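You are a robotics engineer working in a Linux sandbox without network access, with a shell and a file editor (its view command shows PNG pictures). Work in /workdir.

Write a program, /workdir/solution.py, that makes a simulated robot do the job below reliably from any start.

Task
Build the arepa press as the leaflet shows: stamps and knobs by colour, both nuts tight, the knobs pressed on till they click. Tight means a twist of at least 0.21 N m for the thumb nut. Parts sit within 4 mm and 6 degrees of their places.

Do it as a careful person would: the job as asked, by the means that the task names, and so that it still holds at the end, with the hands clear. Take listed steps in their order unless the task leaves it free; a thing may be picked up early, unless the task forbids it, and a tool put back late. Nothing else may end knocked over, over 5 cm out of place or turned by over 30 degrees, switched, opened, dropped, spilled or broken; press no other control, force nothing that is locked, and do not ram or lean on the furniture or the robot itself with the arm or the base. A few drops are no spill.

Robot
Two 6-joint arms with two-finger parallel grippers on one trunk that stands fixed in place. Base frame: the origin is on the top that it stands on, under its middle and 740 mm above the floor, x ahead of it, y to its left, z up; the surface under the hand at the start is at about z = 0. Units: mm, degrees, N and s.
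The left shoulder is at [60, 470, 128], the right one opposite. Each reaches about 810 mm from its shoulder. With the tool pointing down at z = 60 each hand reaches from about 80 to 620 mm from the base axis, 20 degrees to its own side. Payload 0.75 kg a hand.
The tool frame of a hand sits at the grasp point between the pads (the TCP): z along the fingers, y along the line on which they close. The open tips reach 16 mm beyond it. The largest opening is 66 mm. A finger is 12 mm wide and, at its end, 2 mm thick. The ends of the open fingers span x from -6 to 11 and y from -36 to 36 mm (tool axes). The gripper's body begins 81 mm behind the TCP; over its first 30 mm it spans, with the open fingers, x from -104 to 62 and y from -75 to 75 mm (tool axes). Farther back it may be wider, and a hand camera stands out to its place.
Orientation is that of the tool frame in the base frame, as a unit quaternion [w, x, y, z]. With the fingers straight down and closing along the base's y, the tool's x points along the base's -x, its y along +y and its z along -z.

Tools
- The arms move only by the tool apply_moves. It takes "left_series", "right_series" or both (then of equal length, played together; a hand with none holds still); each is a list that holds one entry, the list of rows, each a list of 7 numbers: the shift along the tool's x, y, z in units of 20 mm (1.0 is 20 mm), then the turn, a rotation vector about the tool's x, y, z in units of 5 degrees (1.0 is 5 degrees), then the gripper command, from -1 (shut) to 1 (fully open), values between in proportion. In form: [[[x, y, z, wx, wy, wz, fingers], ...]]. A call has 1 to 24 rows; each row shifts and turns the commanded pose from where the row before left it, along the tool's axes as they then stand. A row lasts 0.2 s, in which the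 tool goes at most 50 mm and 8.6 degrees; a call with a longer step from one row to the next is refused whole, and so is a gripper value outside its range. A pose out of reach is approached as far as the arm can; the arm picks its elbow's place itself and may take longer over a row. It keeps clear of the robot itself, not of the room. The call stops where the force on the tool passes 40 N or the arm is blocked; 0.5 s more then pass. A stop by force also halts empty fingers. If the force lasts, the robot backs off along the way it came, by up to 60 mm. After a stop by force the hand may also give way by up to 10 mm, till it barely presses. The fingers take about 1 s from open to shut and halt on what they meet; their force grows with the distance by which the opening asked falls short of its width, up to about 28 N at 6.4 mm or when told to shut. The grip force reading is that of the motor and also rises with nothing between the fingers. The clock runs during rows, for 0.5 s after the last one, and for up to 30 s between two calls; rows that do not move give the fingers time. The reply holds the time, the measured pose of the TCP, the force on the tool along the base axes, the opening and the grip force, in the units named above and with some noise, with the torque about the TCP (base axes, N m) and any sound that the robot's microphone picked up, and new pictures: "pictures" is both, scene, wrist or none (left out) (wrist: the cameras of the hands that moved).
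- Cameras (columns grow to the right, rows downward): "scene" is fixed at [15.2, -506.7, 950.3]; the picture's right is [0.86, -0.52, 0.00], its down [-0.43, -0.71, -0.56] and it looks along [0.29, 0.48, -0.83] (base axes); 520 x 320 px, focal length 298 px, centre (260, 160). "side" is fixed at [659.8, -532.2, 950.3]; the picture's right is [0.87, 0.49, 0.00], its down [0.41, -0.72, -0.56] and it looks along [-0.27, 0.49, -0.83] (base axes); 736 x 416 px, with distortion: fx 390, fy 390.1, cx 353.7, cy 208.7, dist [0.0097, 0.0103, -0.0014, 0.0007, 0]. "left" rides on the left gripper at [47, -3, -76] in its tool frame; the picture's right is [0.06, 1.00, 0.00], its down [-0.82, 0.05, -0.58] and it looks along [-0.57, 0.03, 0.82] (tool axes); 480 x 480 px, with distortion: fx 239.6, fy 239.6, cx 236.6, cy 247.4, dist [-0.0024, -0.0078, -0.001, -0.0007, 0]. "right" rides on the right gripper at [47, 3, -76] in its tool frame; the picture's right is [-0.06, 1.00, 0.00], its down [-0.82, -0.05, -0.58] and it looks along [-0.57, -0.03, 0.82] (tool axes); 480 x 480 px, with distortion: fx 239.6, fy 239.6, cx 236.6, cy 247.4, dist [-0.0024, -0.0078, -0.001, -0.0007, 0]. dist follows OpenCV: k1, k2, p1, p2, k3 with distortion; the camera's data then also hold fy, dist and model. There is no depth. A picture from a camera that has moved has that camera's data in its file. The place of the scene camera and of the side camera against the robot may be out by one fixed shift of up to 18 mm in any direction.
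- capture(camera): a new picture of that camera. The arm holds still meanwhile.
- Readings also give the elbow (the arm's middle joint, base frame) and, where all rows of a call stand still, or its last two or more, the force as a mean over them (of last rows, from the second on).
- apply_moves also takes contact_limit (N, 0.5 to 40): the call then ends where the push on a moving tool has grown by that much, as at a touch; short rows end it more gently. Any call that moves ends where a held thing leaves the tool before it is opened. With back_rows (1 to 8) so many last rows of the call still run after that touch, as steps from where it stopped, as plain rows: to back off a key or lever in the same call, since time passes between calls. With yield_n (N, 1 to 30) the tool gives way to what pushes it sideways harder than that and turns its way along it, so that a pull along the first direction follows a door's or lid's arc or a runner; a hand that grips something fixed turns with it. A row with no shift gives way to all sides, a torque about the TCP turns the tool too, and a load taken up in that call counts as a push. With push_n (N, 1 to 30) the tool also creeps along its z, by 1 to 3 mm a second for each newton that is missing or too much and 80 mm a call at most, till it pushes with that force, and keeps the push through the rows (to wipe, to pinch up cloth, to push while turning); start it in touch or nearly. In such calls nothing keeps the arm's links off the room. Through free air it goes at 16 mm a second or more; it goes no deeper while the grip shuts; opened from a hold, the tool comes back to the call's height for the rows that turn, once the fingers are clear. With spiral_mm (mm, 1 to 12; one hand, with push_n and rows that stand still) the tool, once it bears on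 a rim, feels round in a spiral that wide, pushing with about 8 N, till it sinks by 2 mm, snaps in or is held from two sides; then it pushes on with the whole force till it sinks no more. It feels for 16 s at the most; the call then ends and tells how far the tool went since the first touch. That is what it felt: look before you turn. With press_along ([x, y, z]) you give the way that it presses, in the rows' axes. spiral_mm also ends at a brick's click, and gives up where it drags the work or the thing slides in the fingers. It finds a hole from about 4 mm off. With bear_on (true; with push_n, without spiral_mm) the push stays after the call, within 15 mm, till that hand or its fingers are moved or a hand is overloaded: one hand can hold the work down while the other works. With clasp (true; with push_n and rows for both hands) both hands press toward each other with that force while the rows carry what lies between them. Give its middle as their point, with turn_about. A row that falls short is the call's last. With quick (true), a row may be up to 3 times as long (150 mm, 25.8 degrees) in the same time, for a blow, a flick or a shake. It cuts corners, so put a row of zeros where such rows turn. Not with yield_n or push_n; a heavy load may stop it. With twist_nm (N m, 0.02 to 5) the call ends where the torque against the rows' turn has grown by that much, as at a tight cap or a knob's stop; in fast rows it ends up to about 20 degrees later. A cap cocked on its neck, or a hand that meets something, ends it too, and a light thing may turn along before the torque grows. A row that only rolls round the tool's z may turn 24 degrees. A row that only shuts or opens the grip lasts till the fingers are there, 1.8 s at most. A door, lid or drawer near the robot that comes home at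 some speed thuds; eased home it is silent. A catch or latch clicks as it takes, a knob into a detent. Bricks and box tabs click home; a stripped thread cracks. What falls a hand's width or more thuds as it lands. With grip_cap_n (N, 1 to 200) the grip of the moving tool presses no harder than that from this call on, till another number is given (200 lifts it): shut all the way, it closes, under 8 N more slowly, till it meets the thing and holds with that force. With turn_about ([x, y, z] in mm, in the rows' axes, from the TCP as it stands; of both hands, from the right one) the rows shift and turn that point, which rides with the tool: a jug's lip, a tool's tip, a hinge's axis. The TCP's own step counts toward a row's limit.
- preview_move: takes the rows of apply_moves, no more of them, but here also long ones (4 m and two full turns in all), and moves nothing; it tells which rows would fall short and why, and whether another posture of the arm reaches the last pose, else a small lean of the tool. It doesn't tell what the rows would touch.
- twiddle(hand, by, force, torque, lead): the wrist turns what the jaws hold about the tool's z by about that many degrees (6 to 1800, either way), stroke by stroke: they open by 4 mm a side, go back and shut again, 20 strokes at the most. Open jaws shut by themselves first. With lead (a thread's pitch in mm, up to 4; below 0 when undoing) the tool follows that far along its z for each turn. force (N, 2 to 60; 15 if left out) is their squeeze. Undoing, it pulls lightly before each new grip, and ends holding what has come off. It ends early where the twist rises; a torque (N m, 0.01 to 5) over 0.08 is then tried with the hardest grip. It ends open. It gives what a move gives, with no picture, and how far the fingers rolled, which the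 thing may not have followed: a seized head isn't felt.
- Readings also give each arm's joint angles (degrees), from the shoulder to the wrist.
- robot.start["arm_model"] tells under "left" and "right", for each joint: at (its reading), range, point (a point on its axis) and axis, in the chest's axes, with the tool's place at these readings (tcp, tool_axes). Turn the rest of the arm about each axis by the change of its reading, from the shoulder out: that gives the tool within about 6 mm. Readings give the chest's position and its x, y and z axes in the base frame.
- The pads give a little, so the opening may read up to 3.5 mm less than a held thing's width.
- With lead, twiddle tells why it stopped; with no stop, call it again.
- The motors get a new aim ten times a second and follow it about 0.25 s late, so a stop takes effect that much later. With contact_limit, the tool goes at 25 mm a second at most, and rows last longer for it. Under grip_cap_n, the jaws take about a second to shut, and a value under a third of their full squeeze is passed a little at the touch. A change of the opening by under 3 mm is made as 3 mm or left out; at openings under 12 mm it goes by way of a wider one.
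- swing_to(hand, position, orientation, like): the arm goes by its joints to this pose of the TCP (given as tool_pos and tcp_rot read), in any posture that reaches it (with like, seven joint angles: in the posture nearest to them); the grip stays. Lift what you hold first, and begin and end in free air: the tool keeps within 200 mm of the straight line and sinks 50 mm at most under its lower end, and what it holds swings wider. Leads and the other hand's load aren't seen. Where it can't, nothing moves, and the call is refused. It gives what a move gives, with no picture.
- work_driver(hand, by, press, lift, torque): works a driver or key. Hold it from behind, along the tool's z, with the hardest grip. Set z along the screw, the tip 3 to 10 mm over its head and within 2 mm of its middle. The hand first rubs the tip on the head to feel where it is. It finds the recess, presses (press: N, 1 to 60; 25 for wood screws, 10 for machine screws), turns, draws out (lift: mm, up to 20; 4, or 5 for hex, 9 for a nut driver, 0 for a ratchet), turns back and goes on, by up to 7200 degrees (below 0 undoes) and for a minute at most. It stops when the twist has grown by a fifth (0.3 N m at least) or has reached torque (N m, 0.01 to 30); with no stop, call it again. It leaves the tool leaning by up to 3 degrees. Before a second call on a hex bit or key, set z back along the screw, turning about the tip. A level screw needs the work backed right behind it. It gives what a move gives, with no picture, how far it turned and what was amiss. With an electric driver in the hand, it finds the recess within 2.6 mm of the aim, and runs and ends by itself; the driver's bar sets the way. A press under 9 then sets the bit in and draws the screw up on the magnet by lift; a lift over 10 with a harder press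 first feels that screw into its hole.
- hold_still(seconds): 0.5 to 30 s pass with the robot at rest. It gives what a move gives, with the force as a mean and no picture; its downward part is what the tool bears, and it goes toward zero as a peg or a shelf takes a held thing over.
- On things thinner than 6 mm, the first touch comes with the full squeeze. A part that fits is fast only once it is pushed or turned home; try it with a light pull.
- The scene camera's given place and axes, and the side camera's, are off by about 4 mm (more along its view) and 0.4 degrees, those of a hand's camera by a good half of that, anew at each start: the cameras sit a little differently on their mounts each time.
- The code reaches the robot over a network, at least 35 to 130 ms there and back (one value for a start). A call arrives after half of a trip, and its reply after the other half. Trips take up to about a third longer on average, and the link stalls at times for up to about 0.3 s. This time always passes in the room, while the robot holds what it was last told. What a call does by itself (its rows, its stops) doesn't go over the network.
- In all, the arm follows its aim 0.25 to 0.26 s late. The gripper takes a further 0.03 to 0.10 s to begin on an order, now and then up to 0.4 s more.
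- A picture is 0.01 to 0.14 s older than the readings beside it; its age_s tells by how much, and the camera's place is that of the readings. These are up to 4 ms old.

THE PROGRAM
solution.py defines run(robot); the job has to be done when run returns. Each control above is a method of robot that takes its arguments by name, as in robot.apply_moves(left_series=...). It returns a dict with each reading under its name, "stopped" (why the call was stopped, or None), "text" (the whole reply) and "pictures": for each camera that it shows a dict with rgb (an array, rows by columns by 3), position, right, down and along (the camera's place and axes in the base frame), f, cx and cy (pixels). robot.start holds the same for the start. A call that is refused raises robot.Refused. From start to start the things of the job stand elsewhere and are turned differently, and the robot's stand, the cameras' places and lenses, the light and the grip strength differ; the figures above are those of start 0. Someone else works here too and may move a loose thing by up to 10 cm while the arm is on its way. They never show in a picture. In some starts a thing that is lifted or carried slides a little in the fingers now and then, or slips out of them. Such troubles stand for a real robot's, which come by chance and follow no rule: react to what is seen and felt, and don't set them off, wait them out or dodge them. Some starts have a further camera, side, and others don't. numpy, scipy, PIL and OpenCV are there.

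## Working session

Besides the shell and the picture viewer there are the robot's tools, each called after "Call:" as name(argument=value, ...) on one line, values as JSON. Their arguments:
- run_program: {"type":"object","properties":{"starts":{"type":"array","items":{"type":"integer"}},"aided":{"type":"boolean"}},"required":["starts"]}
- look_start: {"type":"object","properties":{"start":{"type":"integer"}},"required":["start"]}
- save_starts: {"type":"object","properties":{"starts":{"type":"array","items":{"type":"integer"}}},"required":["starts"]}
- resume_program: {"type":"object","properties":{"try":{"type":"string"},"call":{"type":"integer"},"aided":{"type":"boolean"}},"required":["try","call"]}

Start 0 reads:
time_s: 0.0
left_tool_pos: [413.6, 348.6, 249.3]
left_tcp_rot: [-0.005, -0.001, 1.0, 0.003]
left_contact_force: [-0.6, 0.7, -0.3]
left_wrist_torque: [-0.02, -0.03, -0.03]
left_opening: 66.1
left_gripper_force: 0.1
left_joint angles: [19.0, 3.4, 0.0, 81.8, -0.1, 95.5, 19.0]
left_elbow: [132.9, 445.0, 424.0]
right_tool_pos: [352.0, -38.8, 214.6]
right_tcp_rot: [-0.004, -0.001, 1.0, -0.007]
right_contact_force: [-3.2, -4.4, -2.6]
right_wrist_torque: [0.03, -0.04, 0.01]
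right_opening: 66.1
right_gripper_force: 0.1
right_joint angles: [55.9, 40.5, 0.0, 30.7, 0.0, 109.8, 55.8]
right_elbow: [194.7, -271.1, 318.0]
chest position: [-0.1, -0.0, 128.0]
chest axes: [[1.0, 0.0004, 0.0], [-0.0004, 1.0, 0.0], [0.0, 0.0, 1.0]]
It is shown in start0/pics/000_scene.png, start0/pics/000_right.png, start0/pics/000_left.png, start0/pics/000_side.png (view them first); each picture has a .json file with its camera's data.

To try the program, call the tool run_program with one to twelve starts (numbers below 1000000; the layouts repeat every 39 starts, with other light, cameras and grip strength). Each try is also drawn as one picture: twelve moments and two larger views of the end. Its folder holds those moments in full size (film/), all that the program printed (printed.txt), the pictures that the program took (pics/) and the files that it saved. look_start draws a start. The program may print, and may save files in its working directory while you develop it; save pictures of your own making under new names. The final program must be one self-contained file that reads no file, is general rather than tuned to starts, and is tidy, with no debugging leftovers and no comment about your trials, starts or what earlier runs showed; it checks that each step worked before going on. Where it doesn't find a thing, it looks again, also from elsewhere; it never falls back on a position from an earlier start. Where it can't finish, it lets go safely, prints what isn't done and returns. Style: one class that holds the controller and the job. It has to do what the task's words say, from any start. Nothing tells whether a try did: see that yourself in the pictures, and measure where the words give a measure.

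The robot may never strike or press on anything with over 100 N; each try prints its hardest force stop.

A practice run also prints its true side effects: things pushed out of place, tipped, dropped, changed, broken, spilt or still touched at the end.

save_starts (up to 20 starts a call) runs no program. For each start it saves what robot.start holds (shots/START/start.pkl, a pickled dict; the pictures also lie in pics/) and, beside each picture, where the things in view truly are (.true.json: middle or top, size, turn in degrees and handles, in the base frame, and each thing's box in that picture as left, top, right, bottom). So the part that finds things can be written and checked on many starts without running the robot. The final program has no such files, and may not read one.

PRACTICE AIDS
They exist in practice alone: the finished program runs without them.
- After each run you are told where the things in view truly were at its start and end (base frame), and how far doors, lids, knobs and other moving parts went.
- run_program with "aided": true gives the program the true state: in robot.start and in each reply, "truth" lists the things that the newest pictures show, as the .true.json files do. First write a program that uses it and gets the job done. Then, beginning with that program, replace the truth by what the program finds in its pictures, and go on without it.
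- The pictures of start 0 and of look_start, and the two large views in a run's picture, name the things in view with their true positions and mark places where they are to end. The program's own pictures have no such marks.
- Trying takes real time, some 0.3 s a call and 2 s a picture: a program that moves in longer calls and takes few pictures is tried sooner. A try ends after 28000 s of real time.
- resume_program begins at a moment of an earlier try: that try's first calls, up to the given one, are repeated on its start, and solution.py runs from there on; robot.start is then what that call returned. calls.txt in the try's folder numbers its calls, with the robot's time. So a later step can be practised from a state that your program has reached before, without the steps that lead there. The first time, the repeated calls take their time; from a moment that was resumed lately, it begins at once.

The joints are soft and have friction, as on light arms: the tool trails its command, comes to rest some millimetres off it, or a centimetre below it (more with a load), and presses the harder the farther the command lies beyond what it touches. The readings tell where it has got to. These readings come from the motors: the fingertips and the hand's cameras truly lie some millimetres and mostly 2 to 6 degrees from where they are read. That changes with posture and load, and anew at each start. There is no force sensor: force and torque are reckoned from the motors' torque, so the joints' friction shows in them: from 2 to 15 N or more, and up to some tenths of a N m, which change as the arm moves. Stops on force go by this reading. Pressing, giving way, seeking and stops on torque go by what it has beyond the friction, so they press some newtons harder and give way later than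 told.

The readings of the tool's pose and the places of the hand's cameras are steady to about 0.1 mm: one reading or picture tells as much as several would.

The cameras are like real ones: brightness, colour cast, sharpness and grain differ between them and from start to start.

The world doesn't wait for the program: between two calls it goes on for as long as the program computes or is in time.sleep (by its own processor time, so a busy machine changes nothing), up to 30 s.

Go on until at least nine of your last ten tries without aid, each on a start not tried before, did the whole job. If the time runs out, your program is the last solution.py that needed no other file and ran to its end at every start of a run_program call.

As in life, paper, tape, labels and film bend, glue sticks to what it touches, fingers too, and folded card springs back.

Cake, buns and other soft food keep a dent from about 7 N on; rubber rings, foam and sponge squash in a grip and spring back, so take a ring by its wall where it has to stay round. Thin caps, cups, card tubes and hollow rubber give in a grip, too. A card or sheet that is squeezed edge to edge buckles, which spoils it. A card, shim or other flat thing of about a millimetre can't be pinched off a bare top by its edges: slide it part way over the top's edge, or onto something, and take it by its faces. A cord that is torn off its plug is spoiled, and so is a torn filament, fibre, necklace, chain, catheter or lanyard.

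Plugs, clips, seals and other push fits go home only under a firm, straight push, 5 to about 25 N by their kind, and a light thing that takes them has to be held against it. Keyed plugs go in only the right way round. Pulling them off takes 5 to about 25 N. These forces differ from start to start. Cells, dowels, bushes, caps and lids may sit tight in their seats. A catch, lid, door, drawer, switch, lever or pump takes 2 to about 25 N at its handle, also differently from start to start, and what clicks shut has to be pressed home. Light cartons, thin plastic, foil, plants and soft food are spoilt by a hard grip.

```bash
cd /workdir; ls -laR . | head -100; cat start0/pics/*.json; nproc; free -g
```

```text
.:
total 16
drwxr-xr-x  4 agent agent 4096 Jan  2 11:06 .
drwxr-xr-x 22 root  root  4096 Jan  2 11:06 ..
drwxr-xr-x  2 agent agent 4096 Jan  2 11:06 pics
drwxr-xr-x  3 agent agent 4096 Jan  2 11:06 start0

./pics:
total 8
drwxr-xr-x 2 agent agent 4096 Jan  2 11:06 .
drwxr-xr-x 4 agent agent 4096 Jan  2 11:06 ..

./start0:
total 12
drwxr-xr-x 3 agent agent 4096 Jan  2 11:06 .
drwxr-xr-x 4 agent agent 4096 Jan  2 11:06 ..
drwxr-xr-x 2 agent agent 4096 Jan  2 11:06 pics

./start0/pics:
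total 1432
drwxr-xr-x 2 agent agent   4096 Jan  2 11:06 .
drwxr-xr-x 3 agent agent   4096 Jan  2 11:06 ..
-rw-r--r-- 1 agent agent    273 Jan  1  1970 000_left.json
-rw-r--r-- 1 agent agent 326350 Jan  1  1970 000_left.png
-rw-r--r-- 1 agent agent    276 Jan  1  1970 000_right.json
-rw-r--r-- 1 agent agent 371901 Jan  1  1970 000_right.png
-rw-r--r-- 1 agent agent    195 Jan  1  1970 000_scene.json
-rw-r--r-- 1 agent agent 287089 Jan  1  1970 000_scene.png
-rw-r--r-- 1 agent agent    271 Jan  1  1970 000_side.json
-rw-r--r-- 1 agent agent 449934 Jan  1  1970 000_side.png
{"position": [368.7, 346.3, 325.7], "right": [-0.0622, 0.998, 0.0052], "down": [0.8223, 0.0482, 0.567], "along": [0.5657, 0.0396, -0.8237], "f": 239.6, "cx": 236.6, "cy": 247.4, "fy": 239.6, "dist": [-0.0024, -0.0078, -0.001, -0.0007, 0], "model": "radial", "age_s": 0.064}{"position": [305.3, -35.5, 290.7], "right": [0.0569, 0.9983, -0.0142], "down": [0.8219, -0.0388, 0.5682], "along": [0.5668, -0.044, -0.8227], "f": 239.6, "cx": 236.6, "cy": 247.4, "fy": 239.6, "dist": [-0.0024, -0.0078, -0.001, -0.0007, 0], "model": "radial", "age_s": 0.074}{"position": [15.2, -506.7, 950.3], "right": [0.8566, -0.5159, 0.0], "down": [-0.4289, -0.7121, -0.5558], "along": [0.2868, 0.4761, -0.8313], "f": 298.4, "cx": 260.0, "cy": 160.0, "age_s": 0.087}{"position": [659.8, -532.2, 950.3], "right": [0.8717, 0.49, 0.0], "down": [0.4059, -0.7221, -0.5603], "along": [-0.2745, 0.4884, -0.8283], "f": 390.0, "cx": 353.7, "cy": 208.7, "fy": 390.1, "dist": [0.0097, 0.0103, -0.0014, 0.0007, 0], "model": "radial", "age_s": 0.062}2
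               total        used        free      shared  buff/cache   available
Mem:               3           0           3           0           0           3
Swap:              0           0           0
```

View /workdir/start0/pics/000_scene.png

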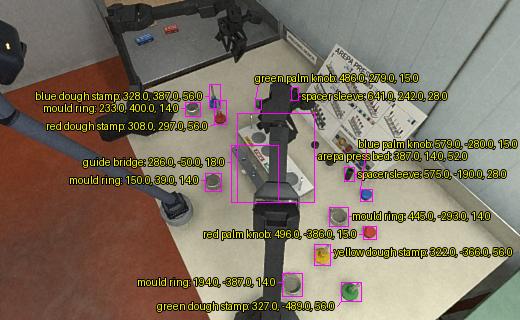

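View /workdir/start0/pics/000_right.png

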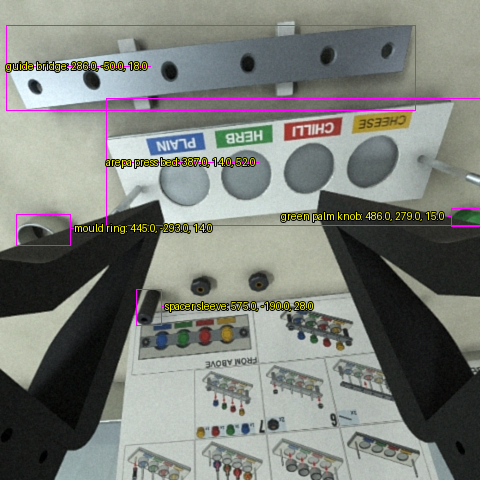

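View /workdir/start0/pics/000_left.png

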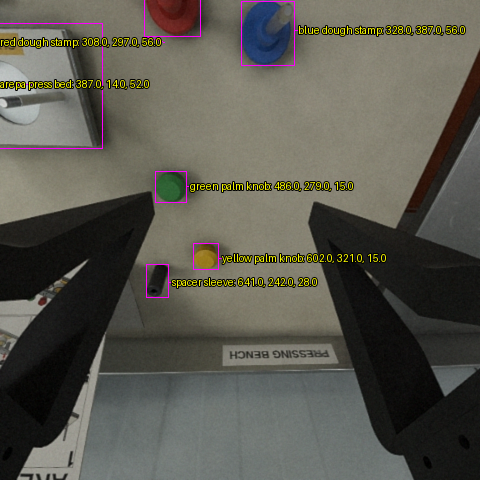

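View /workdir/start0/pics/000_side.png

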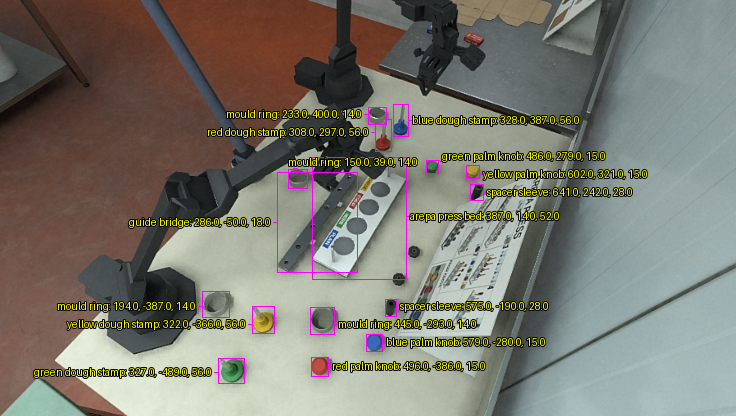

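Call:
save_starts(starts=[0,1,2,3,4,5,6,7,8,9,10,11,12,13,14,15,16,17,18,19])

```text
shots/0: start.pkl, pics/000_scene.true.json, pics/000_right.true.json, pics/000_left.true.json, pics/000_side.true.json
shots/1: start.pkl, pics/000_scene.true.json, pics/000_right.true.json, pics/000_left.true.json, pics/000_side.true.json
shots/2: start.pkl, pics/000_scene.true.json, pics/000_right.true.json, pics/000_left.true.json, pics/000_side.true.json
shots/3: start.pkl, pics/000_scene.true.json, pics/000_right.true.json, pics/000_left.true.json, pics/000_side.true.json
shots/4: start.pkl, pics/000_scene.true.json, pics/000_right.true.json, pics/000_left.true.json, pics/000_side.true.json
shots/5: start.pkl, pics/000_scene.true.json, pics/000_right.true.json, pics/000_left.true.json, pics/000_side.true.json
shots/6: start.pkl, pics/000_scene.true.json, pics/000_right.true.json, pics/000_left.true.json, pics/000_side.true.json
shots/7: start.pkl, pics/000_scene.true.json, pics/000_right.true.json, pics/000_left.true.json, pics/000_side.true.json
shots/8: start.pkl, pics/000_scene.true.json, pics/000_right.true.json, pics/000_left.true.json, pics/000_side.true.json
shots/9: start.pkl, pics/000_scene.true.json, pics/000_right.true.json, pics/000_left.true.json, pics/000_side.true.json
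shots/10: start.pkl, pics/000_scene.true.json, pics/000_right.true.json, pics/000_left.true.json, pics/000_side.true.json
shots/11: start.pkl, pics/000_scene.true.json, pics/000_right.true.json, pics/000_left.true.json, pics/000_side.true.json
shots/12: start.pkl, pics/000_scene.true.json, pics/000_right.true.json, pics/000_left.true.json, pics/000_side.true.json
shots/13: start.pkl, pics/000_scene.true.json, pics/000_right.true.json, pics/000_left.true.json, pics/000_side.true.json
shots/14: start.pkl, pics/000_scene.true.json, pics/000_right.true.json, pics/000_left.true.json, pics/000_side.true.json
shots/15: start.pkl, pics/000_scene.true.json, pics/000_right.true.json, pics/000_left.true.json, pics/000_side.true.json
shots/16: start.pkl, pics/000_scene.true.json, pics/000_right.true.json, pics/000_left.true.json, pics/000_side.true.json
shots/17: start.pkl, pics/000_scene.true.json, pics/000_right.true.json, pics/000_left.true.json, pics/000_side.true.json
shots/18: start.pkl, pics/000_scene.true.json, pics/000_right.true.json, pics/000_left.true.json, pics/000_side.true.json
shots/19: start.pkl, pics/000_scene.true.json, pics/000_right.true.json, pics/000_left.true.json, pics/000_side.true.json
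```

```bash
cd /workdir; ls -R shots | head -40; cat shots/0/pics/*true.json | head -200; python -c "
import pickle
d=pickle.load(open('shots/0/start.pkl','rb'))
for k,v in d.items():
    if k=='pictures':
        for c,p in v.items(): print(c,{kk:(vv if kk!='rgb' else vv.shape) for kk,vv in p.items()})
    else: print(k,v)
"; python --version; pip list 2>/dev/null
```

```text
shots:
0
1
10
11
12
13
14
15
16
17
18
19
2
3
4
5
6
7
8
9

shots/0:
pics
start.pkl

shots/0/pics:
000_left.json
000_left.png
000_left.true.json
000_right.json
000_right.png
000_right.true.json
000_scene.json
000_scene.png
000_scene.true.json
000_side.json
000_side.png
000_side.true.json

{"time_s": 0.0, "things": [{"name": "arepa press bed", "centre": [387.0, 14.0, 52.0], "size": [364.0, 108.0, 104.0], "yaw": -90.0, "tilt": 0, "foot_top_z": [0.0, 104.0], "box": [-20, 23, 102, 148]}, {"name": "mould ring", "centre": [194.0, -387.0, 14.0], "size": [56.0, 56.0, 28.0], "yaw": 111.0, "tilt": 0, "foot_top_z": [0.0, 28.0]}, {"name": "yellow dough stamp", "centre": [322.0, -366.0, 56.0], "size": [48.0, 48.0, 112.0], "yaw": -45.0, "tilt": 0, "foot_top_z": [0.0, 112.0]}, {"name": "mould ring", "centre": [150.0, 39.0, 14.0], "size": [56.0, 56.0, 28.0], "yaw": -46.0, "tilt": 0, "foot_top_z": [0.0, 28.0]}, {"name": "red dough stamp", "centre": [308.0, 297.0, 56.0], "size": [48.0, 48.0, 112.0], "yaw": 58.0, "tilt": 0, "foot_top_z": [0.0, 112.0], "box": [144, -10, 200, 36]}, {"name": "mould ring", "centre": [445.0, -293.0, 14.0], "size": [56.0, 56.0, 28.0], "yaw": 0.0, "tilt": 0, "foot_top_z": [0.0, 28.0]}, {"name": "green dough stamp", "centre": [327.0, -489.0, 56.0], "size": [48.0, 48.0, 112.0], "yaw": 97.0, "tilt": 0, "foot_top_z": [0.0, 112.0]}, {"name": "mould ring", "centre": [233.0, 400.0, 14.0], "size":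 [56.0, 56.0, 28.0], "yaw": 136.0, "tilt": 0, "foot_top_z": [0.0, 28.0]}, {"name": "blue dough stamp", "centre": [328.0, 387.0, 56.0], "size": [48.0, 48.0, 112.0], "yaw": 92.0, "tilt": 0, "foot_top_z": [0.0, 112.0], "box": [241, 1, 294, 65]}, {"name": "guide bridge", "centre": [286.0, -50.0, 18.0], "size": [360.0, 34.0, 12.0], "yaw": -90.0, "tilt": 0, "foot_top_z": [12.0, 24.0]}, {"name": "spacer sleeve", "centre": [641.0, 242.0, 28.0], "size": [24.0, 24.0, 55.0], "yaw": 8.0, "tilt": 0, "foot_top_z": [0.0, 55.0], "box": [146, 264, 168, 297]}, {"name": "spacer sleeve", "centre": [575.0, -190.0, 28.0], "size": [24.0, 24.0, 55.0], "yaw": -130.0, "tilt": 0, "foot_top_z": [0.0, 55.0]}, {"name": "yellow palm knob", "centre": [602.0, 321.0, 15.0], "size": [38.0, 38.0, 30.0], "yaw": -96.0, "tilt": 0, "foot_top_z": [0.0, 30.0], "box": [193, 243, 218, 269]}, {"name": "red palm knob", "centre": [496.0, -386.0, 15.0], "size": [38.0, 38.0, 30.0], "yaw": 80.0, "tilt": 0, "foot_top_z": [0.0, 30.0]}, {"name": "green palm knob", "centre": [486.0, 279.0, 15.0], "size": [38.0, 38.0, 30.0], "yaw": 55.0, "tilt": 0, "foot_top_z": [0.0, 30.0], "box": [155, 171, 186, 202]}, {"name": "blue palm knob", "centre": [579.0, -280.0, 15.0], "size": [38.0, 38.0, 30.0], "yaw": 172.0, "tilt": 0, "foot_top_z": [0.0, 30.0]}]}{"time_s": 0.0, "things": [{"name": "arepa press bed", "centre": [387.0, 14.0, 52.0], "size": [364.0, 108.0, 104.0], "yaw": -90.0, "tilt": 0, "foot_top_z": [0.0, 104.0], "box": [106, 98, 489, 225]}, {"name": "mould ring", "centre": [194.0, -387.0, 14.0], "size": [56.0, 56.0, 28.0], "yaw": 111.0, "tilt": 0, "foot_top_z": [0.0, 28.0]}, {"name": "yellow dough stamp", "centre": [322.0, -366.0, 56.0], "size": [48.0, 48.0, 112.0], "yaw": -45.0, "tilt": 0, "foot_top_z": [0.0, 112.0]}, {"name":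 "mould ring", "centre": [150.0, 39.0, 14.0], "size": [56.0, 56.0, 28.0], "yaw": -46.0, "tilt": 0, "foot_top_z": [0.0, 28.0]}, {"name": "red dough stamp", "centre": [308.0, 297.0, 56.0], "size": [48.0, 48.0, 112.0], "yaw": 58.0, "tilt": 0, "foot_top_z": [0.0, 112.0]}, {"name": "mould ring", "centre": [445.0, -293.0, 14.0], "size": [56.0, 56.0, 28.0], "yaw": 0.0, "tilt": 0, "foot_top_z": [0.0, 28.0], "box": [16, 214, 70, 245]}, {"name": "green dough stamp", "centre": [327.0, -489.0, 56.0], "size": [48.0, 48.0, 112.0], "yaw": 97.0, "tilt": 0, "foot_top_z": [0.0, 112.0]}, {"name": "mould ring", "centre": [233.0, 400.0, 14.0], "size": [56.0, 56.0, 28.0], "yaw": 136.0, "tilt": 0, "foot_top_z": [0.0, 28.0]}, {"name": "blue dough stamp", "centre": [328.0, 387.0, 56.0], "size": [48.0, 48.0, 112.0], "yaw": 92.0, "tilt": 0, "foot_top_z": [0.0, 112.0]}, {"name": "guide bridge", "centre": [286.0, -50.0, 18.0], "size": [360.0, 34.0, 12.0], "yaw": -90.0, "tilt": 0, "foot_top_z": [12.0, 24.0], "box": [6, 25, 415, 110]}, {"name": "spacer sleeve", "centre": [641.0, 242.0, 28.0], "size": [24.0, 24.0, 55.0], "yaw": 8.0, "tilt": 0, "foot_top_z": [0.0, 55.0]}, {"name": "spacer sleeve", "centre": [575.0, -190.0, 28.0], "size": [24.0, 24.0, 55.0], "yaw": -130.0, "tilt": 0, "foot_top_z": [0.0, 55.0], "box": [136, 289, 161, 325]}, {"name": "yellow palm knob", "centre": [602.0, 321.0, 15.0], "size": [38.0, 38.0, 30.0], "yaw": -96.0, "tilt": 0, "foot_top_z": [0.0, 30.0]}, {"name": "red palm knob", "centre": [496.0, -386.0, 15.0], "size": [38.0, 38.0, 30.0], "yaw": 80.0, "tilt": 0, "foot_top_z": [0.0, 30.0]}, {"name": "green palm knob", "centre": [486.0, 279.0, 15.0], "size": [38.0, 38.0, 30.0], "yaw": 55.0, "tilt": 0, "foot_top_z": [0.0, 30.0], "box": [451, 208, 489, 226]}, {"name": "blue palm knob",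 "centre": [579.0, -280.0, 15.0], "size": [38.0, 38.0, 30.0], "yaw": 172.0, "tilt": 0, "foot_top_z": [0.0, 30.0]}]}{"time_s": 0.0, "things": [{"name": "arepa press bed", "centre": [387.0, 14.0, 52.0], "size": [364.0, 108.0, 104.0], "yaw": -90.0, "tilt": 0, "foot_top_z": [0.0, 104.0], "box": [237, 113, 314, 202]}, {"name": "mould ring", "centre": [194.0, -387.0, 14.0], "size": [56.0, 56.0, 28.0], "yaw": 111.0, "tilt": 0, "foot_top_z": [0.0, 28.0], "box": [282, 273, 302, 296]}, {"name": "yellow dough stamp", "centre": [322.0, -366.0, 56.0], "size": [48.0, 48.0, 112.0], "yaw": -45.0, "tilt": 0, "foot_top_z": [0.0, 112.0], "box": [314, 244, 330, 265]}, {"name": "mould ring", "centre": [150.0, 39.0, 14.0], "size": [56.0, 56.0, 28.0], "yaw": -46.0, "tilt": 0, "foot_top_z": [0.0, 28.0], "box": [205, 173, 221, 191]}, {"name": "red dough stamp", "centre": [308.0, 297.0, 56.0], "size": [48.0, 48.0, 112.0], "yaw": 58.0, "tilt": 0, "foot_top_z": [0.0, 112.0], "box": [214, 100, 226, 124]}, {"name": "mould ring", "centre": [445.0, -293.0, 14.0], "size": [56.0, 56.0, 28.0], "yaw": 0.0, "tilt": 0, "foot_top_z": [0.0, 28.0], "box": [329, 207, 348, 226]}, {"name": "green dough stamp", "centre": [327.0, -489.0, 56.0], "size": [48.0, 48.0, 112.0], "yaw": 97.0, "tilt": 0, "foot_top_z": [0.0, 112.0], "box": [341, 282, 361, 301]}, {"name": "mould ring", "centre": [233.0, 400.0, 14.0], "size": [56.0, 56.0, 28.0], "yaw": 136.0, "tilt": 0, "foot_top_z": [0.0, 28.0], "box": [185, 102, 200, 116]}, {"name": "blue dough stamp", "centre": [328.0, 387.0, 56.0], "size": [48.0, 48.0, 112.0], "yaw": 92.0, "tilt": 0, "foot_top_z": [0.0, 112.0], "box": [209, 84, 220, 108]}, {"name": "guide bridge", "centre": [286.0, -50.0, 18.0], "size": [360.0, 34.0, 12.0], "yaw": -90.0, "tilt": 0, "foot_top_z": [12.0, 24.0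], "box": [231, 145, 278, 202]}, {"name": "spacer sleeve", "centre": [641.0, 242.0, 28.0], "size": [24.0, 24.0, 55.0], "yaw": 8.0, "tilt": 0, "foot_top_z": [0.0, 55.0], "box": [291, 87, 298, 100]}, {"name": "spacer sleeve", "centre": [575.0, -190.0, 28.0], "size": [24.0, 24.0, 55.0], "yaw": -130.0, "tilt": 0, "foot_top_z": [0.0, 55.0], "box": [344, 167, 354, 181]}, {"name": "yellow palm knob", "centre": [602.0, 321.0, 15.0], "size": [38.0, 38.0, 30.0], "yaw": -96.0, "tilt": 0, "foot_top_z": [0.0, 30.0]}, {"name": "red palm knob", "centre": [496.0, -386.0, 15.0], "size": [38.0, 38.0, 30.0], "yaw": 80.0, "tilt": 0, "foot_top_z": [0.0, 30.0], "box": [363, 226, 376, 239]}, {"name": "green palm knob", "centre": [486.0, 279.0, 15.0], "size": [38.0, 38.0, 30.0], "yaw": 55.0, "tilt": 0, "foot_top_z": [0.0, 30.0], "box": [255, 99, 261, 109]}, {"name": "blue palm knob", "centre": [579.0, -280.0, 15.0], "size": [38.0, 38.0, 30.0], "yaw": 172.0, "tilt": 0, "foot_top_z": [0.0, 30.0], "box": [360, 189, 372, 201]}]}{"time_s": 0.0, "things": [{"name": "arepa press bed", "centre": [387.0, 14.0, 52.0], "size": [364.0, 108.0, 104.0], "yaw": -90.0, "tilt": 0, "foot_top_z": [0.0, 104.0], "box": [312, 157, 406, 279]}, {"name": "mould ring", "centre": [194.0, -387.0, 14.0], "size": [56.0, 56.0, 28.0], "yaw": 111.0, "tilt": 0, "foot_top_z": [0.0, 28.0], "box": [202, 291, 229, 317]}, {"name": "yellow dough stamp", "centre": [322.0, -366.0, 56.0], "size": [48.0, 48.0, 112.0], "yaw": -45.0, "tilt": 0, "foot_top_z": [0.0, 112.0], "box": [252, 306, 274, 333]}, {"name": "mould ring", "centre": [150.0, 39.0, 14.0], "size": [56.0, 56.0, 28.0], "yaw": -46.0, "tilt": 0, "foot_top_z": [0.0, 28.0], "box": [288, 169, 307, 188]}, {"name": "red dough stamp", "centre": [308.0, 297.0, 56.0], "size": [48.0, 48.0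, 112.0], "yaw": 58.0, "tilt": 0, "foot_top_z": [0.0, 112.0], "box": [375, 119, 391, 151]}, {"name": "mould ring", "centre": [445.0, -293.0, 14.0], "size": [56.0, 56.0, 28.0], "yaw": 0.0, "tilt": 0, "foot_top_z": [0.0, 28.0], "box": [310, 307, 334, 334]}, {"name": "green dough stamp", "centre": [327.0, -489.0, 56.0], "size": [48.0, 48.0, 112.0], "yaw": 97.0, "tilt": 0, "foot_top_z": [0.0, 112.0], "box": [218, 358, 244, 383]}, {"name": "mould ring", "centre": [233.0, 400.0, 14.0], "size": [56.0, 56.0, 28.0], "yaw": 136.0, "tilt": 0, "foot_top_z": [0.0, 28.0], "box": [368, 107, 386, 124]}, {"name": "blue dough stamp", "centre": [328.0, 387.0, 56.0], "size": [48.0, 48.0, 112.0], "yaw": 92.0, "tilt": 0, "foot_top_z": [0.0, 112.0], "box": [393, 104, 408, 136]}, {"name": "guide bridge", "centre": [286.0, -50.0, 18.0], "size": [360.0, 34.0, 12.0], "yaw": -90.0, "tilt": 0, "foot_top_z": [12.0, 24.0], "box": [277, 172, 357, 272]}, {"name": "spacer sleeve", "centre": [641.0, 242.0, 28.0], "size": [24.0, 24.0, 55.0], "yaw": 8.0, "tilt": 0, "foot_top_z": [0.0, 55.0], "box": [470, 184, 483, 200]}, {"name": "spacer sleeve", "centre": [575.0, -190.0, 28.0], "size": [24.0, 24.0, 55.0], "yaw": -130.0, "tilt": 0, "foot_top_z": [0.0, 55.0], "box": [385, 299, 396, 316]}, {"name": "yellow palm knob", "centre": [602.0, 321.0, 15.0], "size": [38.0, 38.0, 30.0], "yaw": -96.0, "tilt": 0, "foot_top_z": [0.0, 30.0], "box": [466, 165, 479, 178]}, {"name": "red palm knob", "centre": [496.0, -386.0, 15.0], "size": [38.0, 38.0, 30.0], "yaw": 80.0, "tilt": 0, "foot_top_z": [0.0, 30.0], "box": [311, 357, 328, 376]}, {"name": "green palm knob", "centre": [486.0, 279.0, 15.0], "size": [38.0, 38.0, 30.0], "yaw": 55.0, "tilt": 0, "foot_top_z": [0.0, 30.0], "box": [426, 160, 438, 173]}, {"name": "blue palm knob",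 "centre": [579.0, -280.0, 15.0], "size": [38.0, 38.0, 30.0], "yaw": 172.0, "tilt": 0, "foot_top_z": [0.0, 30.0], "box": [366, 334, 382, 351]}]}stopped None
text time_s: 0.0
left_tool_pos: [413.6, 348.6, 249.3]
left_tcp_rot: [-0.005, -0.001, 1.0, 0.003]
left_contact_force: [-0.6, 0.7, -0.3]
left_wrist_torque: [-0.02, -0.03, -0.03]
left_opening: 66.1
left_gripper_force: 0.1
left_joint angles: [19.0, 3.4, 0.0, 81.8, -0.1, 95.5, 19.0]
left_elbow: [132.9, 445.0, 424.0]
right_tool_pos: [352.0, -38.8, 214.6]
right_tcp_rot: [-0.004, -0.001, 1.0, -0.007]
right_contact_force: [-3.2, -4.4, -2.6]
right_wrist_torque: [0.03, -0.04, 0.01]
right_opening: 66.1
right_gripper_force: 0.1
right_joint angles: [55.9, 40.5, 0.0, 30.7, 0.0, 109.8, 55.8]
right_elbow: [194.7, -271.1, 318.0]
chest position: [-0.1, -0.0, 128.0]
chest axes: [[1.0, 0.0004, 0.0], [-0.0004, 1.0, 0.0], [0.0, 0.0, 1.0]]
time_s 0.0
left_tool_pos [413.6, 348.6, 249.3]
left_tcp_rot [-0.005, -0.001, 1.0, 0.003]
left_contact_force [-0.6, 0.7, -0.3]
left_wrist_torque [-0.02, -0.03, -0.03]
left_opening 66.1
left_gripper_force 0.1
left_joint angles [19.0, 3.4, 0.0, 81.8, -0.1, 95.5, 19.0]
left_elbow [132.9, 445.0, 424.0]
right_tool_pos [352.0, -38.8, 214.6]
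right_tcp_rot [-0.004, -0.001, 1.0, -0.007]
right_contact_force [-3.2, -4.4, -2.6]
right_wrist_torque [0.03, -0.04, 0.01]
right_opening 66.1
right_gripper_force 0.1
right_joint angles [55.9, 40.5, 0.0, 30.7, 0.0, 109.8, 55.8]
right_elbow [194.7, -271.1, 318.0]
chest position [-0.1, -0.0, 128.0]
chest axes [[1.0, 0.0004, 0.0], [-0.0004, 1.0, 0.0], [0.0, 0.0, 1.0]]
scene {'position': array([  15.2, -506.7,  950.3]), 'right': array([ 0.8566, -0.5159,  0.    ]), 'down': array([-0.4289, -0.7121, -0.5558]), 'along': array([ 0.2868,  0.4761, -0.8313]), 'f': 298.4, 'cx': 260.0, 'cy': 160.0, 'age_s': 0.087, 'rgb': (320, 520, 3)}
right {'position': array([305.3, -35.5, 290.7]), 'right': array([ 0.0569,  0.9983, -0.0142]), 'down': array([ 0.8219, -0.0388,  0.5682]), 'along': array([ 0.5668, -0.044 , -0.8227]), 'f': 239.6, 'cx': 236.6, 'cy': 247.4, 'fy': 239.6, 'dist': array([-0.0024, -0.0078, -0.001 , -0.0007,  0.    ]), 'model': 'radial', 'age_s': 0.074, 'rgb': (480, 480, 3)}
left {'position': array([368.7, 346.3, 325.7]), 'right': array([-0.0622,  0.998 ,  0.0052]), 'down': array([0.8223, 0.0482, 0.567 ]), 'along': array([ 0.5657,  0.0396, -0.8237]), 'f': 239.6, 'cx': 236.6, 'cy': 247.4, 'fy': 239.6, 'dist': array([-0.0024, -0.0078, -0.001 , -0.0007,  0.    ]), 'model': 'radial', 'age_s': 0.064, 'rgb': (480, 480, 3)}
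side {'position': array([ 659.8, -532.2,  950.3]), 'right': array([0.8717, 0.49  , 0.    ]), 'down': array([ 0.4059, -0.7221, -0.5603]), 'along': array([-0.2745,  0.4884, -0.8283]), 'f': 390.0, 'cx': 353.7, 'cy': 208.7, 'fy': 390.1, 'dist': array([ 0.0097,  0.0103, -0.0014,  0.0007,  0.    ]), 'model': 'radial', 'age_s': 0.062, 'rgb': (416, 736, 3)}
arm_model {'left': {'at': [18.99, 3.41, 0.0, 81.77, -0.05, 95.47, 18.98], 'range': [[-175.0, 175.0], [-104.0, 70.0], [0.0, 0.0], [2.0, 178.0], [-175.0, 175.0], [-105.0, 126.0], [-175.0, 175.0]], 'point': [[60.0, 470.0, -48.0], [60.0, 470.0, 0.0], [60.0, 470.0, 0.0], [133.1, 444.8, 296.0], [321.5, 380.0, 312.8], [415.8, 347.6, 321.2], [414.7, 348.0, 216.4]], 'axis': [[0.0, 0.0, -1.0], [0.3254, 0.9456, 0.0], [0.0, 0.0, 0.0], [0.3254, 0.9456, 0.0], [-0.9422, 0.3243, -0.0841], [0.3253, 0.9456, 0.0009], [0.0105, -0.0046, 0.9999]], 'slides': [False, False, False, False, False, False, False], 'tcp': [413.8, 348.5, 121.4], 'tool_axes': [[-1.0, -0.0007, 0.0097], [-0.0007, 1.0, 0.0046], [-0.0097, 0.0046, -0.9999]]}, 'right': {'at': [55.88, 40.46, 0.0, 30.73, 0.0, 109.77, 55.77], 'range': [[-175.0, 175.0], [-104.0, 70.0], [0.0, 0.0], [2.0, 178.0], [-175.0, 175.0], [-105.0, 126.0], [-175.0, 175.0]], 'point': [[60.0, -470.0, -48.0], [60.0, -470.0, 0.0], [60.0, -470.0, 0.0], [194.6, -271.3, 189.6], [300.8, -114.6, 254.1], [353.9, -36.2, 286.4], [352.9, -37.7, 181.6]], 'axis': [[0.0, 0.0, 1.0], [-0.8279, 0.5609, 0.0], [0.0, 0.0, 0.0], [-0.8279, 0.5609, 0.0], [0.531, 0.7837, 0.3224], [-0.8279, 0.5609, 0.0], [-0.0094, -0.0139, -0.9999]], 'slides': [False, False, False, False, False, False, False], 'tcp': [352.1, -39.0, 86.6], 'tool_axes': [[-1.0, -0.0011, 0.0086], [-0.0012, 0.9999, -0.0139], [-0.0086, -0.0139, -0.9999]]}}
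Python 3.13.15
```

Call:
save_starts(starts=[20,21,22,23,24,25,26,27,28,29,30,31,32,33,34,35,36,37,38,39])

```text
shots/20: start.pkl, pics/000_scene.true.json, pics/000_right.true.json, pics/000_left.true.json, pics/000_side.true.json
shots/21: start.pkl, pics/000_scene.true.json, pics/000_right.true.json, pics/000_left.true.json, pics/000_side.true.json
shots/22: start.pkl, pics/000_scene.true.json, pics/000_right.true.json, pics/000_left.true.json, pics/000_side.true.json
shots/23: start.pkl, pics/000_scene.true.json, pics/000_right.true.json, pics/000_left.true.json, pics/000_side.true.json
shots/24: start.pkl, pics/000_scene.true.json, pics/000_right.true.json, pics/000_left.true.json, pics/000_side.true.json
shots/25: start.pkl, pics/000_scene.true.json, pics/000_right.true.json, pics/000_left.true.json, pics/000_side.true.json
shots/26: start.pkl, pics/000_scene.true.json, pics/000_right.true.json, pics/000_left.true.json, pics/000_side.true.json
shots/27: start.pkl, pics/000_scene.true.json, pics/000_right.true.json, pics/000_left.true.json, pics/000_side.true.json
shots/28: start.pkl, pics/000_scene.true.json, pics/000_right.true.json, pics/000_left.true.json, pics/000_side.true.json
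shots/29: start.pkl, pics/000_scene.true.json, pics/000_right.true.json, pics/000_left.true.json, pics/000_side.true.json
shots/30: start.pkl, pics/000_scene.true.json, pics/000_right.true.json, pics/000_left.true.json, pics/000_side.true.json
shots/31: start.pkl, pics/000_scene.true.json, pics/000_right.true.json, pics/000_left.true.json, pics/000_side.true.json
shots/32: start.pkl, pics/000_scene.true.json, pics/000_right.true.json, pics/000_left.true.json, pics/000_side.true.json
shots/33: start.pkl, pics/000_scene.true.json, pics/000_right.true.json, pics/000_left.true.json, pics/000_side.true.json
shots/34: start.pkl, pics/000_scene.true.json, pics/000_right.true.json, pics/000_left.true.json, pics/000_side.true.json
shots/35: start.pkl, pics/000_scene.true.json, pics/000_right.true.json, pics/000_left.true.json, pics/000_side.true.json
shots/36: start.pkl, pics/000_scene.true.json, pics/000_right.true.json, pics/000_left.true.json, pics/000_side.true.json
shots/37: start.pkl, pics/000_scene.true.json, pics/000_right.true.json, pics/000_left.true.json, pics/000_side.true.json
shots/38: start.pkl, pics/000_scene.true.json, pics/000_right.true.json, pics/000_left.true.json, pics/000_side.true.json
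shots/39: start.pkl, pics/000_scene.true.json, pics/000_right.true.json, pics/000_left.true.json, pics/000_side.true.json
```

```bash
cd /workdir; python -c "
import numpy, scipy, cv2, PIL; print(numpy.__version__, scipy.__version__, cv2.__version__, PIL.__version__)
try:
    import matplotlib; print('mpl')
except Exception as e: print(e)
"
mkdir -p tmp; cat > tools.py <<'E'
import pickle, json, numpy as np, cv2
from PIL import Image
def load(s): return pickle.load(open(f'/workdir/shots/{s}/start.pkl','rb'))
def truth(s):
    import glob
    out={}
    T=json.load(open(f'/workdir/shots/{s}/pics/000_scene.true.json'))['things']
    return T
def sheet(ims, cols, fn, scale=1):
    h=max(i.shape[0] for i in ims); w=max(i.shape[1] for i in ims)
    rows=(len(ims)+cols-1)//cols
    S=np.zeros((rows*h,cols*w,3),np.uint8)
    for k,i in enumerate(ims):
        S[k//cols*h:k//cols*h+i.shape[0],k%cols*w:k%cols*w+i.shape[1]]=i
    if scale!=1: S=cv2.resize(S,None,fx=scale,fy=scale,interpolation=cv2.INTER_CUBIC)
    Image.fromarray(S).save(fn)
E
python -c "
from tools import *
sheet([load(s)['pictures']['scene']['rgb'] for s in range(12)],3,'tmp/a.png')
d=load(0)
im=d['pictures']['right']['rgb']
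sheet([np.ascontiguousarray(im[::-1,::-1][0:200,40:380])],1,'tmp/b.png',4)
"
```

```text
2.3.5 1.16.1 4.12.0 12.3.0
No module named 'matplotlib'
```

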